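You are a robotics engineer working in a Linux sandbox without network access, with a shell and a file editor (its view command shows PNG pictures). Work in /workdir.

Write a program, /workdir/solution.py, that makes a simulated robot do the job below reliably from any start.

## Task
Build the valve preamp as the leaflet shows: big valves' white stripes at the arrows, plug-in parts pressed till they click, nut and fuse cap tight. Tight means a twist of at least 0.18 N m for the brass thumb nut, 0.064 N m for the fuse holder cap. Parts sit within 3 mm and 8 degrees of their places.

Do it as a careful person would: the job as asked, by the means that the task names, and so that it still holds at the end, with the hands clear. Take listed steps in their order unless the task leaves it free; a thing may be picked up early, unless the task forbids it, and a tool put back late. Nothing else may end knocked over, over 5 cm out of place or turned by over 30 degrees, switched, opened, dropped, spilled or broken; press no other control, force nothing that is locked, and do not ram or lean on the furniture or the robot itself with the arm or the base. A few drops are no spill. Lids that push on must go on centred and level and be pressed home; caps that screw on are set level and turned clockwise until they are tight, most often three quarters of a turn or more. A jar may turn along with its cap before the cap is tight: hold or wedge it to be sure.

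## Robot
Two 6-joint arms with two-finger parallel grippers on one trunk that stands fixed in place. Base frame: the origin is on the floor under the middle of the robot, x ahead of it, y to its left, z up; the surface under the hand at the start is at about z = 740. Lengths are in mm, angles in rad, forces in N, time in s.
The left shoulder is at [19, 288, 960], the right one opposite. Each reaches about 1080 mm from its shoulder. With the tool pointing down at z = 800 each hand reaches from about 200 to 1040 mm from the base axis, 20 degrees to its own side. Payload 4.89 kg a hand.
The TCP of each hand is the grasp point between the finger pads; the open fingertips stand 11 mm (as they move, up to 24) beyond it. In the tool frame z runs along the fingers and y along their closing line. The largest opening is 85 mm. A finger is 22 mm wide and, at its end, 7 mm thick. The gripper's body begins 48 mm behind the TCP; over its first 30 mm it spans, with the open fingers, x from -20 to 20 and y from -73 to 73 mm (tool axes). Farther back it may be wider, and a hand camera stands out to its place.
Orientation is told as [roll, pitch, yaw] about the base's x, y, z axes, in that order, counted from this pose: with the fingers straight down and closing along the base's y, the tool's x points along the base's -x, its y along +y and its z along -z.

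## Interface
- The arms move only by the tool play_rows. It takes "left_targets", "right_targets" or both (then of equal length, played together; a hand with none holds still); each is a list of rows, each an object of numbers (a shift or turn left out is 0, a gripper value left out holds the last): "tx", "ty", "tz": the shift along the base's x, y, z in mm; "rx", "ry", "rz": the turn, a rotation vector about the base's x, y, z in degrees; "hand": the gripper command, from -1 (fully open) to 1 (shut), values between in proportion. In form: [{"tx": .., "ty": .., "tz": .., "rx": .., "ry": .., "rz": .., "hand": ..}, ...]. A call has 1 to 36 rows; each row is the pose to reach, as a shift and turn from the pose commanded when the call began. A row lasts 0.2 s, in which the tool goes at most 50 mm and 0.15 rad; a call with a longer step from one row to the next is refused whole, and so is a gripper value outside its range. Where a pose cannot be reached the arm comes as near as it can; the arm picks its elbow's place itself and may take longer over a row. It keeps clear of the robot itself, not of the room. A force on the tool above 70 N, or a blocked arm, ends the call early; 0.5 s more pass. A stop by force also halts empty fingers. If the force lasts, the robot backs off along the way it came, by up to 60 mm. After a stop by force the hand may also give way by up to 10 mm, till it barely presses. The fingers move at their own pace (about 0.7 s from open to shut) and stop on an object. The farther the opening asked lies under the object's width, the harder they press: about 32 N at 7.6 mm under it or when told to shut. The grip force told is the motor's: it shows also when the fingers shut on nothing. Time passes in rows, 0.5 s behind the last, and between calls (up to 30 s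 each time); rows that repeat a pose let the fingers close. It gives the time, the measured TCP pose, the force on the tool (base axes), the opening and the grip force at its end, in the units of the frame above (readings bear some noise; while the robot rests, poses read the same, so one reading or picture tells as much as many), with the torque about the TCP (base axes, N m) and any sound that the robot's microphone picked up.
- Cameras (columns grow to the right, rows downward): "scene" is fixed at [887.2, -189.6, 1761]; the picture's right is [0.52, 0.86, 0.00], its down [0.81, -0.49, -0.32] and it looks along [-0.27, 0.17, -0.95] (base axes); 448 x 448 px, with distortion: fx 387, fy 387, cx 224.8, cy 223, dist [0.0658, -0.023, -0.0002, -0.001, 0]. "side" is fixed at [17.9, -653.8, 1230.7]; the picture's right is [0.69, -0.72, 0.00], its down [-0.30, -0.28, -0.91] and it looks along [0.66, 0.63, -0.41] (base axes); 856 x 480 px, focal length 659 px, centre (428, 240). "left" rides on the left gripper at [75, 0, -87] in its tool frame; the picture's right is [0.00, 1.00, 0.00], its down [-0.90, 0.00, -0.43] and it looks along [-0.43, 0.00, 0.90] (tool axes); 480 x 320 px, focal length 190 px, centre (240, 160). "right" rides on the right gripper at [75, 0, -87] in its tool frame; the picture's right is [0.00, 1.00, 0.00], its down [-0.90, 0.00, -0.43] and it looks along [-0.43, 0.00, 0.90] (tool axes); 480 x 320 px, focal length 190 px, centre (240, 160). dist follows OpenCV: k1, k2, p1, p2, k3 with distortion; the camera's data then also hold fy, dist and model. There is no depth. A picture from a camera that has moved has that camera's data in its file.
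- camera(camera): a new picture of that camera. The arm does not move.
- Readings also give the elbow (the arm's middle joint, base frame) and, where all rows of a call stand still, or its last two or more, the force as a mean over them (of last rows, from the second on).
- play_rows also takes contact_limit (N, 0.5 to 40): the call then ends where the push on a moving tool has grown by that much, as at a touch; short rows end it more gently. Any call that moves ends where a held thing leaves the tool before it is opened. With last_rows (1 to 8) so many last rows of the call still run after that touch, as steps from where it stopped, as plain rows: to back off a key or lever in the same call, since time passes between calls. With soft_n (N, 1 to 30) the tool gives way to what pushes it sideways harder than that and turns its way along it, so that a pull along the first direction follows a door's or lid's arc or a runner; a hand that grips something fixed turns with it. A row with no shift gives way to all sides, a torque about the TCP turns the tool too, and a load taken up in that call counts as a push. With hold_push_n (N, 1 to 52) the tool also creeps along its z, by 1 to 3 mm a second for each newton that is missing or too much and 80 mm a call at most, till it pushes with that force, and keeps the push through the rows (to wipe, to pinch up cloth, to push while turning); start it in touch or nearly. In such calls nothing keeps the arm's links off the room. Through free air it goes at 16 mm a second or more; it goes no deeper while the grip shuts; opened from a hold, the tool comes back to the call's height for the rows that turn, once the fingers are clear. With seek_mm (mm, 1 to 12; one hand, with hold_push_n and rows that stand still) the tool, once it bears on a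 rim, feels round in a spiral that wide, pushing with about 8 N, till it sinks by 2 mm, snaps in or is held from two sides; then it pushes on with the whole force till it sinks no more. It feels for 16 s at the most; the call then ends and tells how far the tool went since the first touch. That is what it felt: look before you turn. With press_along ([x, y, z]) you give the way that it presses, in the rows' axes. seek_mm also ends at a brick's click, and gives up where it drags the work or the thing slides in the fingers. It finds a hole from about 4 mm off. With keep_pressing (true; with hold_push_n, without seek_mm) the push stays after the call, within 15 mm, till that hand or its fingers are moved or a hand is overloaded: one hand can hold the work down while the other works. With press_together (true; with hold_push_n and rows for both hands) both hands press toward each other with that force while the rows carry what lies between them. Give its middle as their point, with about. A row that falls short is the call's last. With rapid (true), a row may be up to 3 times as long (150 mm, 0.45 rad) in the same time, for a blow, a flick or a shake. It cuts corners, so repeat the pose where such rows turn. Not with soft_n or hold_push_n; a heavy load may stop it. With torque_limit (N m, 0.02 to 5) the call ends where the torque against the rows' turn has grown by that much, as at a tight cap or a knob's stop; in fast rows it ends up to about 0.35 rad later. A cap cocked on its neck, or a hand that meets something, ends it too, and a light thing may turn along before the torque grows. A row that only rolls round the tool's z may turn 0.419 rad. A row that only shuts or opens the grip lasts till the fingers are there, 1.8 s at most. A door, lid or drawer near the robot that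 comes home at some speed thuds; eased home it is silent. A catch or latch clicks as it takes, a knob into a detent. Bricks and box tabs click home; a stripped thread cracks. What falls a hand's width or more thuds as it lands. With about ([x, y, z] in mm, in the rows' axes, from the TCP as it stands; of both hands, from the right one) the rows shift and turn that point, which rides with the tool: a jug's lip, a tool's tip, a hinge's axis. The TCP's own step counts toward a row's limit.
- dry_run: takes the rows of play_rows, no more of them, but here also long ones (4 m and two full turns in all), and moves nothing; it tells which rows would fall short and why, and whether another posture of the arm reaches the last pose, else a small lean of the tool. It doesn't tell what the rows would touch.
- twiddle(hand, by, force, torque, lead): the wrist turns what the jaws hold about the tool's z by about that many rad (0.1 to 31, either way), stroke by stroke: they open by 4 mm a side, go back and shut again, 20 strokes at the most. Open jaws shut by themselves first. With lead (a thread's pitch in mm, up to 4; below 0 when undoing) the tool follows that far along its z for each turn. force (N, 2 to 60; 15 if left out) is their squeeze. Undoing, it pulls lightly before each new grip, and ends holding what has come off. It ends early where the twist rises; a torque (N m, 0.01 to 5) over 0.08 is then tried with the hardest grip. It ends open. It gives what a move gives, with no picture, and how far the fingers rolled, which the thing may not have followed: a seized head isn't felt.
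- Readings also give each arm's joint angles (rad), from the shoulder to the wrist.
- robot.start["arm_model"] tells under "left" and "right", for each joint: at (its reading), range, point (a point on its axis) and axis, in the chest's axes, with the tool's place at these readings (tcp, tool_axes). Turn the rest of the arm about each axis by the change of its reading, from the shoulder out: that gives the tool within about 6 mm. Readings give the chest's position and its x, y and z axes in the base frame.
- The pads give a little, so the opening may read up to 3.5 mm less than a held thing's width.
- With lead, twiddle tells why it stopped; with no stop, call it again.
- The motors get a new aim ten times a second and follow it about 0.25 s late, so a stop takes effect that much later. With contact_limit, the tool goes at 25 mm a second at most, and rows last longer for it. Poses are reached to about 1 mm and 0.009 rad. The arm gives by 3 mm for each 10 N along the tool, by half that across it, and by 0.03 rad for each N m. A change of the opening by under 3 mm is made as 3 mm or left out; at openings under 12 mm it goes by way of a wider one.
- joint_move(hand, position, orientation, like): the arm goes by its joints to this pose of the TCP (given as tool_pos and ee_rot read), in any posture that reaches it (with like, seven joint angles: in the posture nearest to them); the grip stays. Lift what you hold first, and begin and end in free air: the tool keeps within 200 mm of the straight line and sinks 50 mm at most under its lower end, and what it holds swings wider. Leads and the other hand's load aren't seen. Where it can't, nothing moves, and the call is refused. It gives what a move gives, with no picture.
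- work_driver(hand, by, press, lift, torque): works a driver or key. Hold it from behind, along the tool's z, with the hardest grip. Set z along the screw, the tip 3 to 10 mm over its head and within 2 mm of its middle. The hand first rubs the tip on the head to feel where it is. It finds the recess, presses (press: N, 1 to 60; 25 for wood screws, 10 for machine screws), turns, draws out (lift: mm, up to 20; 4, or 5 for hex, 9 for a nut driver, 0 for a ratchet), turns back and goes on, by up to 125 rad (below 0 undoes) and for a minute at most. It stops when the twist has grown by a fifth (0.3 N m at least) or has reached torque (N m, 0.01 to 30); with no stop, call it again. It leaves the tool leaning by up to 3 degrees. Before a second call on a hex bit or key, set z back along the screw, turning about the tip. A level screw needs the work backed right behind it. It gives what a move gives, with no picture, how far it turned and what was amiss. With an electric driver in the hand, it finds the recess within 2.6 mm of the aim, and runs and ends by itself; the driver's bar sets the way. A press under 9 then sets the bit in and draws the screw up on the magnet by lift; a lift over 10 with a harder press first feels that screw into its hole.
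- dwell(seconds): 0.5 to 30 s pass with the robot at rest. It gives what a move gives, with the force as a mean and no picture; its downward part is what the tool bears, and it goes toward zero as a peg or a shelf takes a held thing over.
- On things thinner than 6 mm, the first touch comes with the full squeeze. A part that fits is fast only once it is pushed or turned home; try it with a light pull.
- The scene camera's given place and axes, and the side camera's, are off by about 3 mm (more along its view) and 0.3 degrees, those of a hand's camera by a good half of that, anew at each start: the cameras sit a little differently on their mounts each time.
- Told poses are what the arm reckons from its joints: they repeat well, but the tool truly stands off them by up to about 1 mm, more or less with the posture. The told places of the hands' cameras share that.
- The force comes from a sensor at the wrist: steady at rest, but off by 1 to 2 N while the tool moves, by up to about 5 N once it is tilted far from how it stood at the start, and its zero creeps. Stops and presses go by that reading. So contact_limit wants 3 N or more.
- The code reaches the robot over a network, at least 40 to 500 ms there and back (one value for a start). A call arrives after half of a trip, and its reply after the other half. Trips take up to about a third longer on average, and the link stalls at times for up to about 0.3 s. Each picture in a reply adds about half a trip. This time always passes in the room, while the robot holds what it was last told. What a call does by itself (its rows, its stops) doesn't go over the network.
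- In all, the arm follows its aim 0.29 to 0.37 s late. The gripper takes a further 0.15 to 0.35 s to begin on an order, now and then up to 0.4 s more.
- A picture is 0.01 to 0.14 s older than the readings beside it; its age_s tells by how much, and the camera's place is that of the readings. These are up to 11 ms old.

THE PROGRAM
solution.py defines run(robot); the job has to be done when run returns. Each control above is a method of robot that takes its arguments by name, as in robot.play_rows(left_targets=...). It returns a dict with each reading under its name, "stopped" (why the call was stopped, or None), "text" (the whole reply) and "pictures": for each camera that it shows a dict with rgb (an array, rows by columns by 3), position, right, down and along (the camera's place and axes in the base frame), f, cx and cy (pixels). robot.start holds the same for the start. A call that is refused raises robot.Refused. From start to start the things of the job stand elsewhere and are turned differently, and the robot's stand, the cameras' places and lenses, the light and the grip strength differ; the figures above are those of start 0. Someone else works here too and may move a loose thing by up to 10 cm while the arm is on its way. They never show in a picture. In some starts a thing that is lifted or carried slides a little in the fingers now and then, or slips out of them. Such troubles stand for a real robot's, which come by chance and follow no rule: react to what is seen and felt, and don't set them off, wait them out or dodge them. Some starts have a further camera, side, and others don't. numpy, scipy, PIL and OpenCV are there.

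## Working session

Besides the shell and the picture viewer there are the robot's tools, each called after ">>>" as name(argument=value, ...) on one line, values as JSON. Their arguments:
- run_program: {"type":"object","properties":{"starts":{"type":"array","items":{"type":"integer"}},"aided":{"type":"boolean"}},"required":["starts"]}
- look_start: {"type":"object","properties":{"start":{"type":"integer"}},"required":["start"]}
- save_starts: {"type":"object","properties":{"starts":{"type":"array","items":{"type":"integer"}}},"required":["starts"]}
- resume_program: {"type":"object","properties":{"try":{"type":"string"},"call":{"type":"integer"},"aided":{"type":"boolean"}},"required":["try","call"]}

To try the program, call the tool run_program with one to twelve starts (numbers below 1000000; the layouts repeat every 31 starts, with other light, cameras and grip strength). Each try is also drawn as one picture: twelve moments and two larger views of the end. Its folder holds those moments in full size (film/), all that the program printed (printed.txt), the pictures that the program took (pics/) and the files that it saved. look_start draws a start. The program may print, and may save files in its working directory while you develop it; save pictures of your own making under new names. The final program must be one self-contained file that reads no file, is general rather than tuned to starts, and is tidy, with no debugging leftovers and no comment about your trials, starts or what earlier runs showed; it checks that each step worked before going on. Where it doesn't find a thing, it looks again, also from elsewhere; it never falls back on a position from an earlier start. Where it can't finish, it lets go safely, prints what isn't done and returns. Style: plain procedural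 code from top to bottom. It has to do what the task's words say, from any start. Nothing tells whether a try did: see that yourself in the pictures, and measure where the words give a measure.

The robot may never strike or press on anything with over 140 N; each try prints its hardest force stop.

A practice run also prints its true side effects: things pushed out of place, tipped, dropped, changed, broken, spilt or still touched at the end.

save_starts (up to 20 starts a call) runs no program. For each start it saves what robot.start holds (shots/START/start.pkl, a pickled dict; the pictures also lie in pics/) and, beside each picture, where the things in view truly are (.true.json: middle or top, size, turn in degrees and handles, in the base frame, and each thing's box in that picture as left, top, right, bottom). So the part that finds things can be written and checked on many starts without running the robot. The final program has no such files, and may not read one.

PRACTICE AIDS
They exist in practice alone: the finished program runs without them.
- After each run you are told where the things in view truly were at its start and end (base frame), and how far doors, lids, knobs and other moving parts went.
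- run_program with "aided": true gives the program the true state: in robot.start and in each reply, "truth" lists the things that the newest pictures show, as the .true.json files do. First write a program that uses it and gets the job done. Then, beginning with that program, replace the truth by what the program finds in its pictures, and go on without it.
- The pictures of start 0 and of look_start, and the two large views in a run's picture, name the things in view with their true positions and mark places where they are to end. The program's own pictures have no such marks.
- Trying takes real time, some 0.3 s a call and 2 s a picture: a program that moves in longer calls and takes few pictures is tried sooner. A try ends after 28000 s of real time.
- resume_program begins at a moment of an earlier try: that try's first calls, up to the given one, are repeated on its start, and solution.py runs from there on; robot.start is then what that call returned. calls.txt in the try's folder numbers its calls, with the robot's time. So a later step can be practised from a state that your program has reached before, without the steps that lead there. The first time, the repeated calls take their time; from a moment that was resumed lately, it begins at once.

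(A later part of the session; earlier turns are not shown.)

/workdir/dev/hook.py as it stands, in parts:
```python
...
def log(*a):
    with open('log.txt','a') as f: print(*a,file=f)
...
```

>>> run_program(starts=[128,133,134,136,137,139,141,144,145,146,149,150], aided=true)

```text
start 128: the program ran to its end; ended at 1469 s after 805 calls; force stops 0; side effects: none; picture: runs/015_start128/film.png
truly, at the start (base frame, mm): preamp chassis middle [567.0, 88.0, 800.0], turned -91.0 degrees; rubber transformer pad middle [644.0, 307.0, 763.0], turned -91.0 degrees; ring transformer middle [356.0, 122.0, 762.0], turned -15.0 degrees; steel clamp disc middle [646.0, 407.0, 764.0], turned -91.0 degrees; cartridge fuse middle [428.0, 179.0, 765.0], turned -91.0 degrees; brass thumb nut middle [464.0, 367.0, 755.0], turned -118.0 degrees; rectifier valve middle [669.0, -131.0, 768.0], turned 162.0 degrees; output valve middle [723.0, -60.0, 755.0], turned 149.0 degrees; output valve middle [667.0, -291.0, 764.0], turned -24.0 degrees; small input valve middle [599.0, -100.0, 777.0], turned -150.0 degrees; valve shield middle [561.0, -287.0, 780.0], turned -87.0 degrees; small input valve middle [493.0, -176.0, 777.0], turned 34.0 degrees; valve shield middle [415.0, -120.0, 780.0], turned -131.0 degrees; filter capacitor middle [734.0, 180.0, 752.0], turned 90.0 degrees; filter capacitor middle [441.0, 235.0, 771.0], turned 137.0 degrees; fuse holder cap middle [427.0, 99.0, 761.0], turned -91.0 degrees
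truly, at the end (base frame, mm): preamp chassis middle [567.0, 88.0, 800.0], turned -91.0 degrees; rubber transformer pad middle [612.0, 188.0, 799.0], turned -135.0 degrees; ring transformer middle [611.0, 188.0, 816.0], turned -46.0 degrees; steel clamp disc middle [611.0, 187.0, 834.0], turned -135.0 degrees; cartridge fuse middle [528.0, 208.0, 813.0], turned -122.0 degrees; brass thumb nut middle [611.0, 187.0, 843.0], turned 158.0 degrees; rectifier valve middle [612.0, 107.0, 850.0], turned -90.0 degrees; output valve middle [611.0, 42.0, 843.0], turned -90.0 degrees; output valve middle [610.0, -21.0, 843.0], turned -90.0 degrees; small input valve middle [531.0, 11.0, 827.0], turned -75.0 degrees; valve shield middle [531.0, 11.0, 828.0], turned -12.0 degrees; small input valve middle [531.0, 60.0, 827.0], turned 93.0 degrees; valve shield middle [531.0, 60.0, 828.0], turned -64.0 degrees; filter capacitor middle [532.0, 109.0, 819.0], turned 162.0 degrees; filter capacitor middle [533.0, 156.0, 819.0], turned 92.0 degrees; fuse holder cap middle [528.0, 208.0, 821.0], turned -112.0 degrees
the preamp is built

start 133: the program ran to its end; ended at 1425 s after 876 calls; force stops 0; side effects: none; picture: runs/015_start133/film.png
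truly, at the start (base frame, mm): preamp chassis middle [515.0, -60.0, 800.0], turned -90.0 degrees; rubber transformer pad middle [590.0, 160.0, 763.0], turned -90.0 degrees; ring transformer middle [324.0, 160.0, 764.0], turned 40.0 degrees; steel clamp disc middle [590.0, 260.0, 764.0], turned -90.0 degrees; cartridge fuse middle [375.0, 30.0, 765.0], turned -90.0 degrees; brass thumb nut middle [437.0, 316.0, 755.0], turned 0.0 degrees; rectifier valve middle [585.0, -350.0, 802.0], turned -50.0 degrees; output valve middle [748.0, -332.0, 755.0], turned -12.0 degrees; output valve middle [646.0, -417.0, 763.0], turned -110.0 degrees; small input valve middle [505.0, -252.0, 777.0], turned 119.0 degrees; valve shield middle [318.0, -254.0, 780.0], turned 4.0 degrees; small input valve middle [512.0, -369.0, 777.0], turned -76.0 degrees; valve shield middle [334.0, -75.0, 780.0], turned 173.0 degrees; filter capacitor middle [516.0, 285.0, 771.0], turned 71.0 degrees; filter capacitor middle [644.0, 129.0, 771.0], turned 101.0 degrees; fuse holder cap middle [346.0, -30.0, 761.0], turned 136.0 degrees
truly, at the end (base frame, mm): preamp chassis middle [514.0, -60.0, 800.0], turned -90.0 degrees; rubber transformer pad middle [557.0, 41.0, 799.0], turned 179.0 degrees; ring transformer middle [557.0, 41.0, 816.0], turned -16.0 degrees; steel clamp disc middle [557.0, 41.0, 834.0], turned -149.0 degrees; cartridge fuse middle [474.0, 60.0, 813.0], turned -126.0 degrees; brass thumb nut middle [557.0, 41.0, 843.0], turned -76.0 degrees; rectifier valve middle [559.0, -39.0, 850.0], turned -90.0 degrees; output valve middle [560.0, -104.0, 843.0], turned -88.0 degrees; output valve middle [560.0, -167.0, 843.0], turned -90.0 degrees; small input valve middle [480.0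, -137.0, 827.0], turned 145.0 degrees; valve shield middle [480.0, -137.0, 828.0], turned -11.0 degrees; small input valve middle [480.0, -88.0, 827.0], turned -1.0 degrees; valve shield middle [480.0, -88.0, 828.0], turned -137.0 degrees; filter capacitor middle [479.0, 8.0, 819.0], turned 12.0 degrees; filter capacitor middle [479.0, -39.0, 819.0], turned 37.0 degrees; fuse holder cap middle [474.0, 60.0, 821.0], turned 64.0 degrees
the pad did not go home
the pad did not go home
the pad did not go home
the rectifier slipped out of the fingers
the preamp is built

start 134: the program ran to its end; ended at 1171 s after 775 calls; force stops 0; side effects: none; picture: runs/015_start134/film.png
truly, at the start (base frame, mm): preamp chassis middle [512.0, 67.0, 800.0], turned -94.0 degrees; rubber transformer pad middle [540.0, 310.0, 763.0], turned -90.0 degrees; ring transformer middle [259.0, 109.0, 763.0], turned -109.0 degrees; steel clamp disc middle [540.0, 410.0, 764.0], turned -90.0 degrees; cartridge fuse middle [325.0, 180.0, 765.0], turned -90.0 degrees; brass thumb nut middle [409.0, 450.0, 755.0], turned -59.0 degrees; rectifier valve middle [570.0, -190.0, 768.0], turned 38.0 degrees; output valve middle [612.0, -132.0, 761.0], turned -92.0 degrees; output valve middle [601.0, -258.0, 785.0], turned 98.0 degrees; small input valve middle [487.0, -170.0, 777.0], turned -113.0 degrees; valve shield middle [414.0, -239.0, 780.0], turned 164.0 degrees; small input valve middle [475.0, -234.0, 777.0], turned -72.0 degrees; valve shield middle [300.0, 9.0, 780.0], turned -70.0 degrees; filter capacitor middle [360.0, 173.0, 771.0], turned 66.0 degrees; filter capacitor middle [286.0, 430.0, 771.0], turned -131.0 degrees; fuse holder cap middle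 [372.0, 94.0, 761.0], turned 3.0 degrees
truly, at the end (base frame, mm): preamp chassis middle [513.0, 67.0, 800.0], turned -94.0 degrees; rubber transformer pad middle [563.0, 163.0, 799.0], turned -138.0 degrees; ring transformer middle [563.0, 164.0, 816.0], turned -98.0 degrees; steel clamp disc middle [563.0, 164.0, 834.0], turned -140.0 degrees; cartridge fuse middle [481.0, 189.0, 813.0], turned -37.0 degrees; brass thumb nut middle [563.0, 164.0, 843.0], turned -161.0 degrees; rectifier valve middle [559.0, 84.0, 850.0], turned -94.0 degrees; output valve middle [549.0, -44.0, 843.0], turned -95.0 degrees; output valve middle [554.0, 19.0, 843.0], turned -95.0 degrees; small input valve middle [476.0, 42.0, 827.0], turned -58.0 degrees; valve shield middle [476.0, 42.0, 828.0], turned -125.0 degrees; small input valve middle [472.0, -7.0, 827.0], turned -17.0 degrees; valve shield middle [472.0, -7.0, 828.0], turned -122.0 degrees; filter capacitor middle [479.0, 91.0, 819.0], turned -29.0 degrees; filter capacitor middle [483.0, 137.0, 819.0], turned -89.0 degrees; fuse holder cap middle [482.0, 190.0, 821.0], turned -23.0 degrees
the preamp is built

start 136: the program ran to its end; ended at 1310 s after 749 calls; force stops 0; side effects: none; picture: runs/015_start136/film.png
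truly, at the start (base frame, mm): preamp chassis middle [671.0, 4.0, 800.0], turned -90.0 degrees; rubber transformer pad middle [744.0, 224.0, 763.0], turned -90.0 degrees; ring transformer middle [607.0, 230.0, 764.0], turned -137.0 degrees; steel clamp disc middle [744.0, 324.0, 764.0], turned -90.0 degrees; cartridge fuse middle [531.0, 92.0, 765.0], turned -90.0 degrees; brass thumb nut middle [637.0, 379.0, 755.0], turned -140.0 degrees; rectifier valve middle [774.0, -332.0, 768.0], turned -112.0 degrees; output valve middle [685.0, -187.0, 764.0], turned 58.0 degrees; output valve middle [754.0, -425.0, 785.0], turned 170.0 degrees; small input valve middle [607.0, -232.0, 777.0], turned -180.0 degrees; valve shield middle [616.0, -187.0, 780.0], turned -120.0 degrees; small input valve middle [665.0, -322.0, 777.0], turned -54.0 degrees; valve shield middle [521.0, -309.0, 780.0], turned 46.0 degrees; filter capacitor middle [498.0, 326.0, 771.0], turned 101.0 degrees; filter capacitor middle [645.0, 311.0, 771.0], turned -86.0 degrees; fuse holder cap middle [550.0, -3.0, 761.0], turned -127.0 degrees
truly, at the end (base frame, mm): preamp chassis middle [672.0, 3.0, 800.0], turned -89.0 degrees; rubber transformer pad middle [714.0, 103.0, 799.0], turned -121.0 degrees; ring transformer middle [714.0, 104.0, 816.0], turned -170.0 degrees; steel clamp disc middle [714.0, 104.0, 834.0], turned -133.0 degrees; cartridge fuse middle [630.0, 123.0, 813.0], turned -119.0 degrees; brass thumb nut middle [714.0, 104.0, 843.0], turned 135.0 degrees; rectifier valve middle [717.0, 24.0, 850.0], turned -90.0 degrees; output valve middle [718.0, -104.0, 843.0], turned -89.0 degrees; output valve middle [717.0, -41.0, 843.0], turned -90.0 degrees; small input valve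 middle [637.0, -25.0, 827.0], turned -73.0 degrees; valve shield middle [637.0, -25.0, 828.0], turned -89.0 degrees; small input valve middle [637.0, -74.0, 827.0], turned 4.0 degrees; valve shield middle [637.0, -74.0, 828.0], turned 121.0 degrees; filter capacitor middle [637.0, 24.0, 819.0], turned 12.0 degrees; filter capacitor middle [636.0, 71.0, 819.0], turned -130.0 degrees; fuse holder cap middle [631.0, 123.0, 821.0], turned -94.0 degrees
the preamp is built

start 137: the program ran to its end; ended at 1435 s after 1082 calls; force stops 0; side effects: none; picture: runs/015_start137/film.png
truly, at the start (base frame, mm): preamp chassis middle [491.0, 56.0, 800.0], turned 97.0 degrees; rubber transformer pad middle [540.0, 260.0, 763.0], turned -90.0 degrees; ring transformer middle [497.0, 450.0, 764.0], turned 158.0 degrees; steel clamp disc middle [540.0, 360.0, 764.0], turned -90.0 degrees; cartridge fuse middle [325.0, 130.0, 765.0], turned -90.0 degrees; brass thumb nut middle [384.0, 392.0, 755.0], turned 43.0 degrees; rectifier valve middle [663.0, -261.0, 759.0], turned -26.0 degrees; output valve middle [605.0, -173.0, 785.0], turned -35.0 degrees; output valve middle [655.0, -336.0, 755.0], turned -143.0 degrees; small input valve middle [525.0, -211.0, 777.0], turned -1.0 degrees; valve shield middle [385.0, -360.0, 780.0], turned -167.0 degrees; small input valve middle [476.0, -236.0, 777.0], turned -120.0 degrees; valve shield middle [304.0, -150.0, 780.0], turned -72.0 degrees; filter capacitor middle [469.0, 276.0, 771.0], turned -34.0 degrees; filter capacitor middle [385.0, 440.0, 771.0], turned 173.0 degrees; fuse holder cap middle [328.0, 82.0, 761.0], turned 167.0 degrees
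truly, at the end (base frame, mm): preamp chassis middle [491.0, 56.0, 800.0], turned 97.0 degrees; rubber transformer pad middle [460.0, -48.0, 799.0], turned -173.0 degrees; ring transformer middle [460.0, -49.0, 816.0], turned 75.0 degrees; steel clamp disc middle [460.0, -49.0, 834.0], turned -157.0 degrees; cartridge fuse middle [545.0, -58.0, 813.0], turned -141.0 degrees; brass thumb nut middle [460.0, -48.0, 843.0], turned -16.0 degrees; rectifier valve middle [449.0, 31.0, 850.0], turned 98.0 degrees; output valve middle [605.0, -173.0, 785.0], turned -35.0 degrees; output valve middle [656.0, -336.0, 755.0], turned -143.0 degrees; small input valve middle [525.0, -211.0, 777.0], turned -1.0 degrees; valve shield middle [385.0, -360.0, 780.0], turned -167.0 degrees; small input valve middle [476.0, -236.0, 777.0], turned -120.0 degrees; valve shield middle [304.0, -150.0, 780.0], turned -72.0 degrees; filter capacitor middle [469.0, 276.0, 771.0], turned -34.0 degrees; filter capacitor middle [385.0, 440.0, 771.0], turned 173.0 degrees; fuse holder cap middle [545.0, -58.0, 821.0], turned 125.0 degrees
the rectifier did not go home
the rectifier slipped out of the fingers
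the rectifier was not found
the rectifier was not found
the rectifier was not found
the rectifier was not found
the rectifier was not found
the rectifier was not found
not done: rectifier at rect, output at out1, output at out2, capacitor at filter1, capacitor at filter2, small at input1, small at input2, knob at gain, shield at input1, shield at input2

start 139: the program ran to its end; ended at 1352 s after 792 calls; force stops 0; side effects: none; picture: runs/015_start139/film.png
truly, at the start (base frame, mm): preamp chassis middle [465.0, -110.0, 800.0], turned -90.0 degrees; rubber transformer pad middle [540.0, 110.0, 763.0], turned -90.0 degrees; ring transformer middle [313.0, -104.0, 764.0], turned -98.0 degrees; steel clamp disc middle [540.0, 210.0, 764.0], turned -90.0 degrees; cartridge fuse middle [325.0, -20.0, 765.0], turned -90.0 degrees; brass thumb nut middle [467.0, 176.0, 755.0], turned 26.0 degrees; rectifier valve middle [535.0, -400.0, 802.0], turned -50.0 degrees; output valve middle [605.0, -358.0, 785.0], turned 19.0 degrees; output valve middle [476.0, -491.0, 764.0], turned -56.0 degrees; small input valve middle [407.0, -300.0, 777.0], turned 135.0 degrees; valve shield middle [330.0, -379.0, 780.0], turned -64.0 degrees; small input valve middle [428.0, -424.0, 777.0], turned 87.0 degrees; valve shield middle [322.0, -472.0, 780.0], turned 178.0 degrees; filter capacitor middle [450.0, 252.0, 771.0], turned 177.0 degrees; filter capacitor middle [322.0, 244.0, 771.0], turned 40.0 degrees; fuse holder cap middle [239.0, -120.0, 751.0], turned 79.0 degrees
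truly, at the end (base frame, mm): preamp chassis middle [465.0, -110.0, 800.0], turned -90.0 degrees; rubber transformer pad middle [508.0, -10.0, 799.0], turned -135.0 degrees; ring transformer middle [508.0, -10.0, 816.0], turned -50.0 degrees; steel clamp disc middle [508.0, -10.0, 834.0], turned -140.0 degrees; cartridge fuse middle [425.0, 10.0, 813.0], turned -45.0 degrees; brass thumb nut middle [508.0, -10.0, 843.0], turned -63.0 degrees; rectifier valve middle [510.0, -90.0, 850.0], turned -90.0 degrees; output valve middle [510.0, -155.0, 843.0], turned -89.0 degrees; output valve middle [510.0, -218.0, 843.0], turned -90.0 degrees; small input valve middle [430.0, -138.0, 827.0], turned 166.0 degrees; valve shield middle [430.0, -138.0, 828.0], turned -61.0 degrees; small input valve middle [430.0, -187.0, 827.0], turned 148.0 degrees; valve shield middle [430.0, -187.0, 828.0], turned -77.0 degrees; filter capacitor middle [430.0, -42.0, 819.0], turned 102.0 degrees; filter capacitor middle [430.0, -89.0, 819.0], turned 55.0 degrees; fuse holder cap middle [425.0, 10.0, 821.0], turned 37.0 degrees
the knob may have moved
the knob has moved
the preamp is built

start 141: the program ran to its end; ended at 1349 s after 749 calls; force stops 0; side effects: none; picture: runs/015_start141/film.png
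truly, at the start (base frame, mm): preamp chassis middle [495.0, 14.0, 800.0], turned -98.0 degrees; rubber transformer pad middle [553.0, 213.0, 763.0], turned -92.0 degrees; ring transformer middle [324.0, 152.0, 764.0], turned 69.0 degrees; steel clamp disc middle [557.0, 313.0, 764.0], turned -92.0 degrees; cartridge fuse middle [333.0, 91.0, 765.0], turned -92.0 degrees; brass thumb nut middle [499.0, 321.0, 755.0], turned 69.0 degrees; rectifier valve middle [528.0, -297.0, 802.0], turned -52.0 degrees; output valve middle [579.0, -227.0, 764.0], turned 33.0 degrees; output valve middle [592.0, -375.0, 785.0], turned 161.0 degrees; small input valve middle [480.0, -237.0, 777.0], turned 36.0 degrees; valve shield middle [378.0, -410.0, 780.0], turned -60.0 degrees; small input valve middle [423.0, -351.0, 777.0], turned 178.0 degrees; valve shield middle [339.0, -172.0, 780.0], turned 80.0 degrees; filter capacitor middle [423.0, 267.0, 771.0], turned -130.0 degrees; filter capacitor middle [395.0, 345.0, 771.0], turned -99.0 degrees; fuse holder cap middle [302.0, -8.0, 761.0], turned -15.0 degrees
truly, at the end (base frame, mm): preamp chassis middle [495.0, 14.0, 800.0], turned -98.0 degrees; rubber transformer pad middle [552.0, 106.0, 799.0], turned -130.0 degrees; ring transformer middle [552.0, 106.0, 816.0], turned 21.0 degrees; steel clamp disc middle [552.0, 107.0, 834.0], turned -145.0 degrees; cartridge fuse middle [473.0, 139.0, 813.0], turned -130.0 degrees; brass thumb nut middle [552.0, 107.0, 843.0], turned -25.0 degrees; rectifier valve middle [542.0, 27.0, 850.0], turned -98.0 degrees; output valve middle [524.0, -99.0, 843.0], turned -98.0 degrees; output valve middle [533.0, -37.0, 843.0], turned -98.0 degrees; small input valve middle [456.0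, -9.0, 827.0], turned 102.0 degrees; valve shield middle [449.0, -57.0, 828.0], turned -70.0 degrees; small input valve middle [449.0, -57.0, 827.0], turned -115.0 degrees; valve shield middle [456.0, -9.0, 828.0], turned 143.0 degrees; filter capacitor middle [470.0, 86.0, 819.0], turned 177.0 degrees; filter capacitor middle [463.0, 40.0, 819.0], turned 148.0 degrees; fuse holder cap middle [473.0, 139.0, 821.0], turned 35.0 degrees
the knob did not go home
the preamp is built

start 144: the program ran to its end; ended at 1324 s after 794 calls; force stops 0; side effects: none; picture: runs/015_start144/film.png
truly, at the start (base frame, mm): preamp chassis middle [464.0, -77.0, 800.0], turned -96.0 degrees; rubber transformer pad middle [532.0, 163.0, 763.0], turned -90.0 degrees; ring transformer middle [303.0, -118.0, 764.0], turned 84.0 degrees; steel clamp disc middle [532.0, 263.0, 764.0], turned -90.0 degrees; cartridge fuse middle [318.0, 31.0, 765.0], turned -90.0 degrees; brass thumb nut middle [370.0, 196.0, 755.0], turned 76.0 degrees; rectifier valve middle [558.0, -395.0, 768.0], turned -120.0 degrees; output valve middle [530.0, -272.0, 795.0], turned -120.0 degrees; output valve middle [545.0, -460.0, 764.0], turned 120.0 degrees; small input valve middle [475.0, -262.0, 777.0], turned -93.0 degrees; valve shield middle [342.0, -417.0, 780.0], turned -14.0 degrees; small input valve middle [457.0, -383.0, 777.0], turned 49.0 degrees; valve shield middle [465.0, -318.0, 780.0], turned -25.0 degrees; filter capacitor middle [279.0, 109.0, 771.0], turned -64.0 degrees; filter capacitor middle [266.0, 289.0, 771.0], turned 48.0 degrees; fuse holder cap middle [313.0, -9.0, 761.0], turned 53.0 degrees
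truly, at the end (base frame, mm): preamp chassis middle [464.0, -77.0, 800.0], turned -96.0 degrees; rubber transformer pad middle [518.0, 18.0, 799.0], turned -127.0 degrees; ring transformer middle [519.0, 18.0, 816.0], turned 139.0 degrees; steel clamp disc middle [519.0, 18.0, 834.0], turned -143.0 degrees; cartridge fuse middle [438.0, 47.0, 813.0], turned -126.0 degrees; brass thumb nut middle [518.0, 18.0, 843.0], turned -14.0 degrees; rectifier valve middle [511.0, -62.0, 850.0], turned -96.0 degrees; output valve middle [497.0, -189.0, 843.0], turned -97.0 degrees; output valve middle [504.0, -127.0, 843.0], turned -96.0 degrees; small input valve middle [426.0, -101.0, 827.0], turned 6.0 degrees; valve shield middle [426.0, -101.0, 828.0], turned -20.0 degrees; small input valve middle [421.0, -150.0, 827.0], turned 118.0 degrees; valve shield middle [421.0, -150.0, 828.0], turned 59.0 degrees; filter capacitor middle [437.0, -5.0, 819.0], turned -115.0 degrees; filter capacitor middle [432.0, -52.0, 819.0], turned 103.0 degrees; fuse holder cap middle [438.0, 47.0, 821.0], turned 53.0 degrees
the preamp is built

start 145: the program ran to its end; ended at 1232 s after 797 calls; force stops 0; side effects: none; picture: runs/015_start145/film.png
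truly, at the start (base frame, mm): preamp chassis middle [487.0, -34.0, 800.0], turned -107.0 degrees; rubber transformer pad middle [524.0, 209.0, 763.0], turned -88.0 degrees; ring transformer middle [295.0, 258.0, 764.0], turned 82.0 degrees; steel clamp disc middle [521.0, 309.0, 764.0], turned -88.0 degrees; cartridge fuse middle [313.0, 72.0, 765.0], turned -88.0 degrees; brass thumb nut middle [376.0, 282.0, 755.0], turned 158.0 degrees; rectifier valve middle [604.0, -350.0, 766.0], turned -93.0 degrees; output valve middle [602.0, -250.0, 785.0], turned -71.0 degrees; output valve middle [474.0, -436.0, 763.0], turned 175.0 degrees; small input valve middle [443.0, -229.0, 779.0], turned -88.0 degrees; valve shield middle [295.0, -360.0, 780.0], turned 93.0 degrees; small input valve middle [417.0, -359.0, 777.0], turned -104.0 degrees; valve shield middle [477.0, -321.0, 780.0], turned -45.0 degrees; filter capacitor middle [377.0, 387.0, 771.0], turned 141.0 degrees; filter capacitor middle [264.0, 180.0, 771.0], turned -151.0 degrees; fuse holder cap middle [316.0, -8.0, 761.0], turned -88.0 degrees
truly, at the end (base frame, mm): preamp chassis middle [486.0, -34.0, 800.0], turned -107.0 degrees; rubber transformer pad middle [556.0, 49.0, 799.0], turned -121.0 degrees; ring transformer middle [557.0, 49.0, 816.0], turned 34.0 degrees; steel clamp disc middle [556.0, 50.0, 834.0], turned -133.0 degrees; cartridge fuse middle [483.0, 92.0, 813.0], turned -136.0 degrees; brass thumb nut middle [556.0, 49.0, 843.0], turned 62.0 degrees; rectifier valve middle [535.0, -28.0, 850.0], turned -106.0 degrees; output valve middle [516.0, -90.0, 843.0], turned -107.0 degrees; output valve middle [498.0, -151.0, 843.0], turned -107.0 degrees; small input valve middle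 [431.0, -98.0, 827.0], turned -25.0 degrees; valve shield middle [431.0, -98.0, 828.0], turned 136.0 degrees; small input valve middle [445.0, -51.0, 827.0], turned -31.0 degrees; valve shield middle [445.0, -51.0, 828.0], turned 13.0 degrees; filter capacitor middle [459.0, -4.0, 819.0], turned 140.0 degrees; filter capacitor middle [473.0, 41.0, 819.0], turned -138.0 degrees; fuse holder cap middle [483.0, 92.0, 821.0], turned -43.0 degrees
the transformer may have moved
the transformer has moved
the preamp is built

start 146: the program ran to its end; ended at 1351 s after 790 calls; force stops 0; side effects: none; picture: runs/015_start146/film.png
truly, at the start (base frame, mm): preamp chassis middle [457.0, 40.0, 800.0], turned -89.0 degrees; rubber transformer pad middle [552.0, 265.0, 763.0], turned -92.0 degrees; ring transformer middle [344.0, 434.0, 764.0], turned 10.0 degrees; steel clamp disc middle [555.0, 365.0, 764.0], turned -92.0 degrees; cartridge fuse middle [334.0, 141.0, 765.0], turned -92.0 degrees; brass thumb nut middle [413.0, 388.0, 755.0], turned -15.0 degrees; rectifier valve middle [492.0, -255.0, 768.0], turned 9.0 degrees; output valve middle [604.0, -196.0, 785.0], turned -3.0 degrees; output valve middle [462.0, -356.0, 764.0], turned 101.0 degrees; small input valve middle [410.0, -188.0, 777.0], turned -48.0 degrees; valve shield middle [305.0, -215.0, 780.0], turned -134.0 degrees; small input valve middle [408.0, -253.0, 777.0], turned 24.0 degrees; valve shield middle [328.0, -285.0, 780.0], turned -121.0 degrees; filter capacitor middle [303.0, 344.0, 771.0], turned 63.0 degrees; filter capacitor middle [470.0, 434.0, 771.0], turned 96.0 degrees; fuse holder cap middle [331.0, 61.0, 761.0], turned -92.0 degrees
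truly, at the end (base frame, mm): preamp chassis middle [457.0, 40.0, 800.0], turned -89.0 degrees; rubber transformer pad middle [499.0, 140.0, 799.0], turned -136.0 degrees; ring transformer middle [498.0, 141.0, 816.0], turned 28.0 degrees; steel clamp disc middle [498.0, 141.0, 834.0], turned -135.0 degrees; cartridge fuse middle [415.0, 159.0, 813.0], turned -137.0 degrees; brass thumb nut middle [498.0, 140.0, 843.0], turned -107.0 degrees; rectifier valve middle [501.0, 60.0, 850.0], turned -89.0 degrees; output valve middle [503.0, -68.0, 843.0], turned -89.0 degrees; output valve middle [502.0, -5.0, 843.0], turned -89.0 degrees; small input valve middle [422.0, 11.0, 827.0], turned 29.0 degrees; valve shield middle [422.0, 11.0, 828.0], turned -134.0 degrees; small input valve middle [423.0, -38.0, 827.0], turned 76.0 degrees; valve shield middle [423.0, -38.0, 828.0], turned -120.0 degrees; filter capacitor middle [421.0, 60.0, 819.0], turned 77.0 degrees; filter capacitor middle [421.0, 107.0, 819.0], turned 22.0 degrees; fuse holder cap middle [415.0, 159.0, 821.0], turned -126.0 degrees
the preamp is built

start 149: the program ran to its end; ended at 1205 s after 795 calls; force stops 0; side effects: none; picture: runs/015_start149/film.png
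truly, at the start (base frame, mm): preamp chassis middle [563.0, -110.0, 800.0], turned -91.0 degrees; rubber transformer pad middle [642.0, 108.0, 763.0], turned -91.0 degrees; ring transformer middle [692.0, 294.0, 764.0], turned -79.0 degrees; steel clamp disc middle [644.0, 208.0, 764.0], turned -91.0 degrees; cartridge fuse middle [425.0, -18.0, 765.0], turned -91.0 degrees; brass thumb nut middle [458.0, 169.0, 755.0], turned 56.0 degrees; rectifier valve middle [701.0, -293.0, 763.0], turned 121.0 degrees; output valve middle [588.0, -344.0, 764.0], turned -159.0 degrees; output valve middle [552.0, -455.0, 764.0], turned -57.0 degrees; small input valve middle [539.0, -325.0, 779.0], turned -91.0 degrees; valve shield middle [578.0, -518.0, 780.0], turned -132.0 degrees; small input valve middle [513.0, -377.0, 777.0], turned -130.0 degrees; valve shield middle [486.0, -307.0, 780.0], turned 85.0 degrees; filter capacitor middle [615.0, 293.0, 771.0], turned -124.0 degrees; filter capacitor middle [446.0, 44.0, 771.0], turned 77.0 degrees; fuse holder cap middle [390.0, -114.0, 761.0], turned -157.0 degrees
truly, at the end (base frame, mm): preamp chassis middle [563.0, -110.0, 800.0], turned -91.0 degrees; rubber transformer pad middle [608.0, -11.0, 799.0], turned -138.0 degrees; ring transformer middle [608.0, -11.0, 816.0], turned -136.0 degrees; steel clamp disc middle [608.0, -11.0, 834.0], turned -140.0 degrees; cartridge fuse middle [525.0, 10.0, 813.0], turned -62.0 degrees; brass thumb nut middle [608.0, -11.0, 843.0], turned -18.0 degrees; rectifier valve middle [608.0, -91.0, 850.0], turned -91.0 degrees; output valve middle [606.0, -219.0, 843.0], turned -91.0 degrees; output valve middle [607.0, -156.0, 843.0], turned -91.0 degrees; small input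 valve middle [526.0, -187.0, 827.0], turned -60.0 degrees; valve shield middle [526.0, -187.0, 828.0], turned -17.0 degrees; small input valve middle [527.0, -138.0, 827.0], turned -106.0 degrees; valve shield middle [527.0, -138.0, 828.0], turned 104.0 degrees; filter capacitor middle [528.0, -89.0, 819.0], turned 145.0 degrees; filter capacitor middle [529.0, -42.0, 819.0], turned 46.0 degrees; fuse holder cap middle [525.0, 10.0, 821.0], turned -107.0 degrees
the preamp is built

start 150: the program ran to its end; ended at 1220 s after 792 calls; force stops 0; side effects: none; picture: runs/015_start150/film.png
truly, at the start (base frame, mm): preamp chassis middle [565.0, -10.0, 800.0], turned -90.0 degrees; rubber transformer pad middle [640.0, 210.0, 763.0], turned -90.0 degrees; ring transformer middle [391.0, 298.0, 764.0], turned -161.0 degrees; steel clamp disc middle [640.0, 310.0, 764.0], turned -90.0 degrees; cartridge fuse middle [425.0, 80.0, 765.0], turned -90.0 degrees; brass thumb nut middle [508.0, 298.0, 755.0], turned 163.0 degrees; rectifier valve middle [636.0, -336.0, 768.0], turned 70.0 degrees; output valve middle [635.0, -225.0, 795.0], turned -120.0 degrees; output valve middle [570.0, -374.0, 764.0], turned -136.0 degrees; small input valve middle [510.0, -269.0, 777.0], turned 85.0 degrees; valve shield middle [448.0, -191.0, 780.0], turned 60.0 degrees; small input valve middle [502.0, -347.0, 777.0], turned -87.0 degrees; valve shield middle [374.0, -160.0, 780.0], turned 113.0 degrees; filter capacitor middle [414.0, 375.0, 771.0], turned 116.0 degrees; filter capacitor middle [692.0, 349.0, 771.0], turned 158.0 degrees; fuse holder cap middle [425.0, 0.0, 761.0], turned -90.0 degrees
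truly, at the end (base frame, mm): preamp chassis middle [565.0, -10.0, 800.0], turned -90.0 degrees; rubber transformer pad middle [608.0, 90.0, 799.0], turned -120.0 degrees; ring transformer middle [608.0, 90.0, 816.0], turned 152.0 degrees; steel clamp disc middle [608.0, 90.0, 834.0], turned -134.0 degrees; cartridge fuse middle [525.0, 110.0, 813.0], turned -120.0 degrees; brass thumb nut middle [608.0, 90.0, 843.0], turned 75.0 degrees; rectifier valve middle [610.0, 10.0, 850.0], turned -90.0 degrees; output valve middle [610.0, -118.0, 843.0], turned -91.0 degrees; output valve middle [610.0, -55.0, 843.0], turned -90.0 degrees; small input valve middle [530.0, -38.0, 827.0], turned 160.0 degrees; valve shield middle [530.0, -38.0, 828.0], turned 135.0 degrees; small input valve middle [530.0, -87.0, 827.0], turned -42.0 degrees; valve shield middle [530.0, -87.0, 828.0], turned -157.0 degrees; filter capacitor middle [530.0, 58.0, 819.0], turned 42.0 degrees; filter capacitor middle [530.0, 11.0, 819.0], turned 67.0 degrees; fuse holder cap middle [525.0, 110.0, 821.0], turned -38.0 degrees
the output did not go home
the preamp is built
```

```bash
cd /workdir; python3 dev/rep.py 015
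```

```text
128 L4 ['#### end t 1468.8'] stripe 0.7/0 1.5/0 1.2/0 minfound chassis 0.6 refit 0.38
     rect:recti@358 sits False
     filter2:capac@576 way round 0.
     input2:small@687 sits False
133 L9 ['#### end t 1425.0'] stripe -0.5/0 0.4/1 -1.3/0 minfound chassis 0.65 refit 0.29
     bolt:pad@99 install the pad did not go home
     bolt:pad@157 put_down est
     rect:recti@403 STOP stopped in row 6 (right hand): the held thing left the tool 
     rect:recti@403 take the rectifier slipped out of the fingers
134 L10 ['#### end t 1171.0'] stripe 0.6/0 0.8/0 0.5/0 minfound chassis 0.63 refit 0.2
     rect:recti@363 sits False
136 L12 ['#### end t 1309.5'] stripe -2.7/0 3.9/0 1.0/0 minfound chassis 0.59 refit 0.29
137 L13 ['#### end t 1434.9'] stripe  minfound chassis 0.62 refit 0.33
     rect:recti@359 install the rectifier did not go home
     rect:recti@381 push the rectifier slipped out of the fingers
     rect:recti@510 install the rectifier was not found
139 L15 ['#### end t 1351.9'] stripe -1.3/0 -0.4/0 0.8/0 minfound chassis 0.64 refit 0.36
     gain:knob@657 take the knob may have moved
     gain:knob@665 install the knob has moved
141 L17 ['#### end t 1349.3'] stripe -0.5/0 3.0/0 0.7/0 minfound chassis 0.65 refit 0.32
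     gain:knob@643 install the knob did not go home
144 L20 ['#### end t 1323.9'] stripe 2.0/0 -0.5/0 -6.7/0 minfound chassis 0.66 refit 0.4
     @93 put_down est
     rect:recti@381 sits False
145 L21 ['#### end t 1231.6'] stripe -3.1/0 -4.1/0 1.5/0 minfound chassis 0.58 refit 0.33
     bolt:trans@108 take the transformer may have moved
     bolt:trans@116 install the transformer has moved
146 L22 ['#### end t 1351.2'] stripe 0.1/0 0.4/0 1.1/0 minfound chassis 0.61 refit 0.37
     @93 put_down est
149 L25 ['#### end t 1205.5'] stripe -4.0/0 -0.9/0 0.5/0 minfound chassis 0.62 refit 0.31
     rect:recti@358 sits False
     out2:outpu@523 sits False
150 L26 ['#### end t 1219.8'] stripe -0.5/0 -0.8/0 -2.9/-1 minfound chassis 0.64 refit 0.27
     rect:recti@362 sits False
     out2:outpu@491 install the output did not go home
```

```bash
cd /workdir; cat > dev/seg.sh <<'E'
# seg.sh run from to : log lines between calls
awk -v a=$2 -v b=$3 '/^[0-9]+ /{n=$1} n>=a&&n<=b' /workdir/runs/$1/log.txt | cut -c1-${4:-260}
E
bash dev/seg.sh 015_start137 335 383 | grep -v -E 'camera|^[0-9]+ +(show|travel|install)/.*(move|park)|dry_run' | tail -90
```

```text
335  g/hand_over/move  t 626.5 real 827  
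      l [470.3, 100.5, 1014.1] [0.002, -0.78, -1.573] F [0.3, 0.4, -0.4] T [-0.08, 0.0, -0.03] w 46.5 0.0
336  close_on/feel_towards/shift_by {'contact_limit': 6} t 628.8 real 830  
      l [470.0, 75.8, 988.8] [0.002, -0.78, -1.573] F [0.8, -0.2, -0.5] T [-0.04, 0.05, -0.07] w 46.5 0.1
337  g/close_on/set_grip  t 631.1 real 832  
      l [469.8, 75.9, 988.8] [0.0, -0.78, -1.571] F [-0.5, -0.1, -0.6] T [-0.05, 0.06, -0.06] w 31.7 28.5
# close_on  right rectifier intool [-29.2   0.2  12.9] [-57.3  -0.1   0.8] foot 117.2 est [469.9  38.2 950.9] tilt 45.0 true [470.0, 40.0, 952.0] tilt 44 yaw 35.0 err [-0.1 -1.8 -1.1] errtool [ 2.   0.1 -0.5]
# close_on  left rectifier intool [-0.2 -0.  53.4] [  0.2   0.  -57.3] foot 117.2 est [469.8  38.2 951. ] tilt 44.9 true [470.0, 40.0, 952.0] tilt 44 yaw 35.0 err [-0.2 -1.8 -1. ] errtool [-0.6 -0.2  2. ]
338  hand_over/let_go/set_grip  t 632.6 real 833  
      r [470.0, 8.6, 939.0] [0.007, -0.799, 1.571] F [0.6, -0.3, 0.8] T [-0.04, 0.05, 0.05] w 45.5 0.0
339  hand_over/let_go/shift_by  t 634.5 real 835  
      r [470.6, -70.1, 1015.7] [0.003, -0.805, 1.573] F [0.2, 0.0, 0.3] T [-0.02, 0.0, -0.01] w 45.5 0.0
# hand_over  left rectifier intool [-0.2 -0.  53.4] [  0.2   0.  -57.3] foot 117.0 est [470.   38.1 950.8] tilt 44.9 true [471.0, 40.0, 952.0] tilt 44 yaw 35.0 err [-1.  -1.9 -1.2] errtool [-0.5 -1.   2.2]
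340  g/show/move  t 636.4 real 837  
      r [470.1, -72.6, 1061.2] [0.005, -0.784, 1.562] F [0.3, -0.4, 0.7] T [-0.01, 0.01, -0.02] w 85.1 0.0
      l [470.3, 76.5, 988.6] [0.613, -0.524, -2.522] F [0.4, -0.2, -1.3] T [-0.1, 0.01, -0.04] w 31.7 29.2
      r [470.2, -72.5, 1061.1] [-0.007, -0.778, 1.579] F [0.6, -0.4, 0.6] T [-0.01, 0.04, 0.0] w 85.1 0.0
343  g/show/move  t 641.1 real 843  
      r [469.5, -1.1, 991.0] [0.0, -0.792, 1.571] F [0.4, -1.3, 0.8] T [0.06, 0.02, 0.01] w 85.1 0.0
344  g/show/move  t 642.3 real 844  
      l [470.5, 76.0, 988.4] [0.613, -0.523, -2.529] F [0.0, 0.6, -1.5] T [-0.2, -0.03, 0.0] w 31.7 28.4
346  g/show/move  t 645.0 real 848  
      l [469.5, 75.5, 989.0] [-0.616, -0.527, -0.612] F [0.5, 0.1, -1.0] T [-0.12, 0.02, -0.06] w 31.7 28.6
348  g/show/move  t 647.7 real 851  
      l [469.8, 75.8, 988.8] [-0.611, 0.522, 0.618] F [0.5, 0.3, -1.7] T [-0.21, 0.03, -0.06] w 31.7 29.4
350  g/show/move  t 650.3 real 854  
      l [469.7, 75.8, 989.4] [0.613, 0.527, 2.527] F [0.6, -0.2, -0.7] T [-0.05, 0.04, -0.07] w 31.7 29.2
352  g/show/move  t 652.2 real 856  
      r [469.8, -72.4, 1061.3] [0.0, -0.786, 1.572] F [0.3, -0.5, 0.5] T [0.01, 0.01, 0.0] w 85.1 0.0
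# refit found 0.70
# show  left rectifier intool [ 0.6  0.3 51.9] [ -1.   -0.  -57.3] foot 119.4 est [470.4  38.6 952.7] tilt 45.7 true [471.0, 39.0, 953.0] tilt 46 yaw -91.0 err [-0.6 -0.4 -0.3] errtool [-0.4  0.5  0.5] estyaw -89.6 chassis 97.1
353  bring_to_site/park/move  t 655.0 real 859  
      r [430.1, -519.9, 1080.3] [0.005, -0.002, -0.004] F [-0.1, -0.4, 0.4] T [0.08, 0.01, 0.0] w 85.1 0.0
354  bring_to_site/travel/move  t 659.1 real 863  
      l [445.9, 32.4, 942.8] [-0.003, -0.014, -0.658] F [-0.5, -0.6, 1.0] T [0.06, -0.04, -0.01] w 26.1 28.6
# chassis 0.73 [489.1  56.2 796.9] 96.87
356  bring_to_site/align/move  t 660.8 real 866  
      l [446.3, 31.2, 923.0] [-0.002, -0.017, -0.656] F [-0.7, 0.4, 0.8] T [-0.06, -0.09, 0.01] w 26.1 28.7
# bring_to_site  left rectifier intool [ 0.6  0.3 51.9] [ -1.   -0.  -57.3] foot 22.1 est [446.7  31.2 871.1] tilt 0.1 true [447.0, 30.0, 860.0] tilt 1 yaw 97.0 err [-0.3  1.2 11.1] errtool [  0.8   0.7 -11.1] estyaw 97.2 chassis 96.9
357  lower/feel_towards/shift_by {'contact_limit': 4} t 662.3 real 869 STOP stopped in row 1 (left hand): the force on the tool changed by as much as was asked 
      l [446.9, 31.5, 914.5] [0.002, -0.023, -0.656] F [0.4, 0.1, 1.2] T [0.0, -0.19, 0.0] w 26.1 28.6
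358  lower/feel_towards/shift_by {'contact_limit': 4} t 663.5 real 872 STOP stopped in row 1 (left hand): the force on the tool changed by as much as was asked 
      l [447.0, 31.4, 914.5] [0.002, -0.021, -0.656] F [-0.7, -0.2, 1.9] T [0.0, -0.17, 0.0] w 26.1 28.3
# lower False left rectifier intool [ 0.6  0.3 51.9] [ -1.   -0.  -57.3] foot 13.6 est [447.7  31.4 862.6] tilt 0.3 true [448.0, 31.0, 851.0] tilt 1 yaw 97.0 err [-0.3  0.4 11.6] errtool [  0.3   0.1 -11.6] estyaw 97.2 chassis 96.9
359  install/seat/shift_by  t 665.0 real 875  
      l [446.1, 31.5, 942.6] [0.002, -0.021, -0.656] F [-0.3, 0.4, 0.3] T [-0.07, -0.03, -0.03] w 26.1 29.0
#! TROUBLE in install the rectifier did not go home
360  persist/draw_back/shift_by  t 666.0 real 876  
      l [446.5, 31.2, 960.5] [0.002, -0.021, -0.656] F [-0.1, 0.6, 0.5] T [-0.1, -0.02, -0.02] w 26.1 29.5
#### install rectifier rect call 360 t 666.0
      l [469.7, 75.6, 987.0] [0.611, -0.524, -2.522] F [0.3, -0.7, -1.6] T [-0.1, -0.01, -0.04] w 26.1 28.5
      r [469.5, -72.2, 1061.7] [-0.002, -0.778, 1.574] F [0.2, -0.3, 0.7] T [-0.02, 0.01, 0.0] w 85.1 0.1
363  g/show/move  t 673.4 real 885  
      r [470.1, -2.1, 990.5] [0.003, -0.792, 1.569] F [0.8, -0.9, 0.8] T [0.03, 0.05, 0.05] w 85.1 0.1
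364  g/show/move  t 674.6 real 886  
      l [470.3, 74.6, 987.8] [0.618, -0.518, -2.526] F [-0.2, 0.2, -1.2] T [-0.13, -0.05, 0.02] w 26.1 28.4
366  g/show/move  t 677.3 real 890  
      l [470.3, 74.6, 987.3] [-0.616, -0.525, -0.614] F [0.3, -0.5, -1.1] T [-0.04, 0.0, -0.03] w 23.1 28.9
368  g/show/move  t 679.9 real 894  
      l [469.4, 75.1, 987.4] [-0.614, 0.522, 0.62] F [0.1, 0.1, -0.8] T [-0.06, -0.02, -0.01] w 23.1 29.6
370  g/show/move  t 682.6 real 897  
      l [469.5, 75.0, 987.6] [0.612, 0.524, 2.526] F [0.3, -0.6, -1.1] T [-0.04, 0.01, -0.04] w 23.1 29.1
372  g/show/move  t 684.5 real 900  
      r [469.9, -72.8, 1062.3] [-0.005, -0.789, 1.574] F [0.5, -0.1, 0.1] T [0.0, 0.02, 0.02] w 85.1 0.1
# refit found 0.39
# show  left rectifier intool [ 1.  -0.3 56.8] [ -1.1   0.2 -57.3] foot 114.2 est [470.5  34.3 947.6] tilt 45.6 true [471.0, 25.0, 940.0] tilt 46 yaw -90.0 err [-0.5  9.3  7.6] errtool [ -1.2  -0.5 -11.9] estyaw -90.2 chassis 96.9
373  bring_to_site/park/move  t 687.3 real 903  
      r [430.5, -519.1, 1079.8] [0.0, 0.005, 0.0] F [-0.2, 0.2, 0.3] T [0.01, -0.02, 0.0] w 85.1 0.1
374  bring_to_site/travel/move  t 691.4 real 908  
      l [447.3, 30.7, 948.5] [0.009, -0.017, -0.649] F [-1.2, 0.4, 0.9] T [-0.05, -0.16, 0.0] w 23.1 28.8
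# chassis 0.72 [488.8  56.1 796.9] 96.79
376  bring_to_site/align/move  t 693.1 real 910  
      l [446.5, 31.8, 927.3] [0.0, -0.023, -0.639] F [-0.1, -0.7, 1.4] T [-0.01, -0.21, 0.01] w 23.1 28.7
377  bring_to_site/align/move  t 694.4 real 913  
      l [445.7, 30.9, 928.2] [0.001, -0.019, -0.639] F [0.1, 0.0, 1.8] T [0.06, -0.07, 0.01] w 23.1 28.3
378  bring_to_site/align/move  t 695.6 real 916  
      l [447.0, 31.5, 926.8] [0.0, -0.02, -0.647] F [-1.0, -0.3, 1.4] T [0.05, -0.01, 0.0] w 23.1 29.0
# bring_to_site  left rectifier intool [ 1.  -0.3 56.8] [ -1.1   0.2 -57.3] foot 21.0 est [447.   31.2 870. ] tilt 0.2 true [448.0, 31.0, 858.0] tilt 1 yaw 98.0 err [-1.   0.2 12. ] errtool [  0.7  -0.5 -12. ] estyaw 96.6 chassis 96.8
379  lower/feel_towards/shift_by {'contact_limit': 4} t 697.1 real 919 STOP stopped in row 1 (left hand): the force on the tool changed by as much as was asked 
      l [447.1, 31.2, 920.2] [0.002, -0.021, -0.647] F [-0.7, -0.6, 2.3] T [0.02, -0.12, 0.03] w 23.1 28.4
380  lower/feel_towards/shift_by {'contact_limit': 4} t 698.3 real 921 STOP stopped in row 1 (left hand): the force on the tool changed by as much as was asked 
      l [447.3, 31.1, 920.2] [0.002, -0.021, -0.647] F [-0.1, -1.0, 2.7] T [0.01, -0.11, 0.02] w 23.1 28.9
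# lower False left rectifier intool [ 1.  -0.3 56.8] [ -1.1   0.2 -57.3] foot 14.4 est [447.4  30.8 863.4] tilt 0.1 true [448.0, 31.0, 851.0] tilt 0 yaw 98.0 err [-0.6 -0.2 12.4] errtool [  0.1  -0.5 -12.4] estyaw 96.6 chassis 96.8
381  seat/g/push {'hold_push_n': 9, 'press_along': [0, 0, -1], 'seek_mm': 4} t 704.6 real 934 STOP stopped in row 5 (left hand): it sank and bears again, or is held from two sides ['the left tool went since the first touch: [-0.6, -3.1, 5.9]', 'heard: snap']
      l [446.9, 28.0, 925.9] [0.019, -0.025, -0.646] F [-3.4, 2.1, 6.5] T [-0.02, -0.1, 0.01] w 0.0 18.2
#! TROUBLE in push the rectifier slipped out of the fingers
382  persist/draw_back/set_grip  t 706.5 real 936  
      l [447.1, 28.0, 925.9] [0.018, -0.024, -0.646] F [-1.4, 0.4, 1.1] T [-0.06, -0.19, 0.0] w 11.9 0.0
383  draw_back/park/move  t 708.0 real 937  
      l [446.6, 27.6, 997.9] [0.018, -0.024, -0.646] F [-0.3, 0.0, 0.4] T [-0.03, -0.04, -0.01] w 11.9 0.0
```

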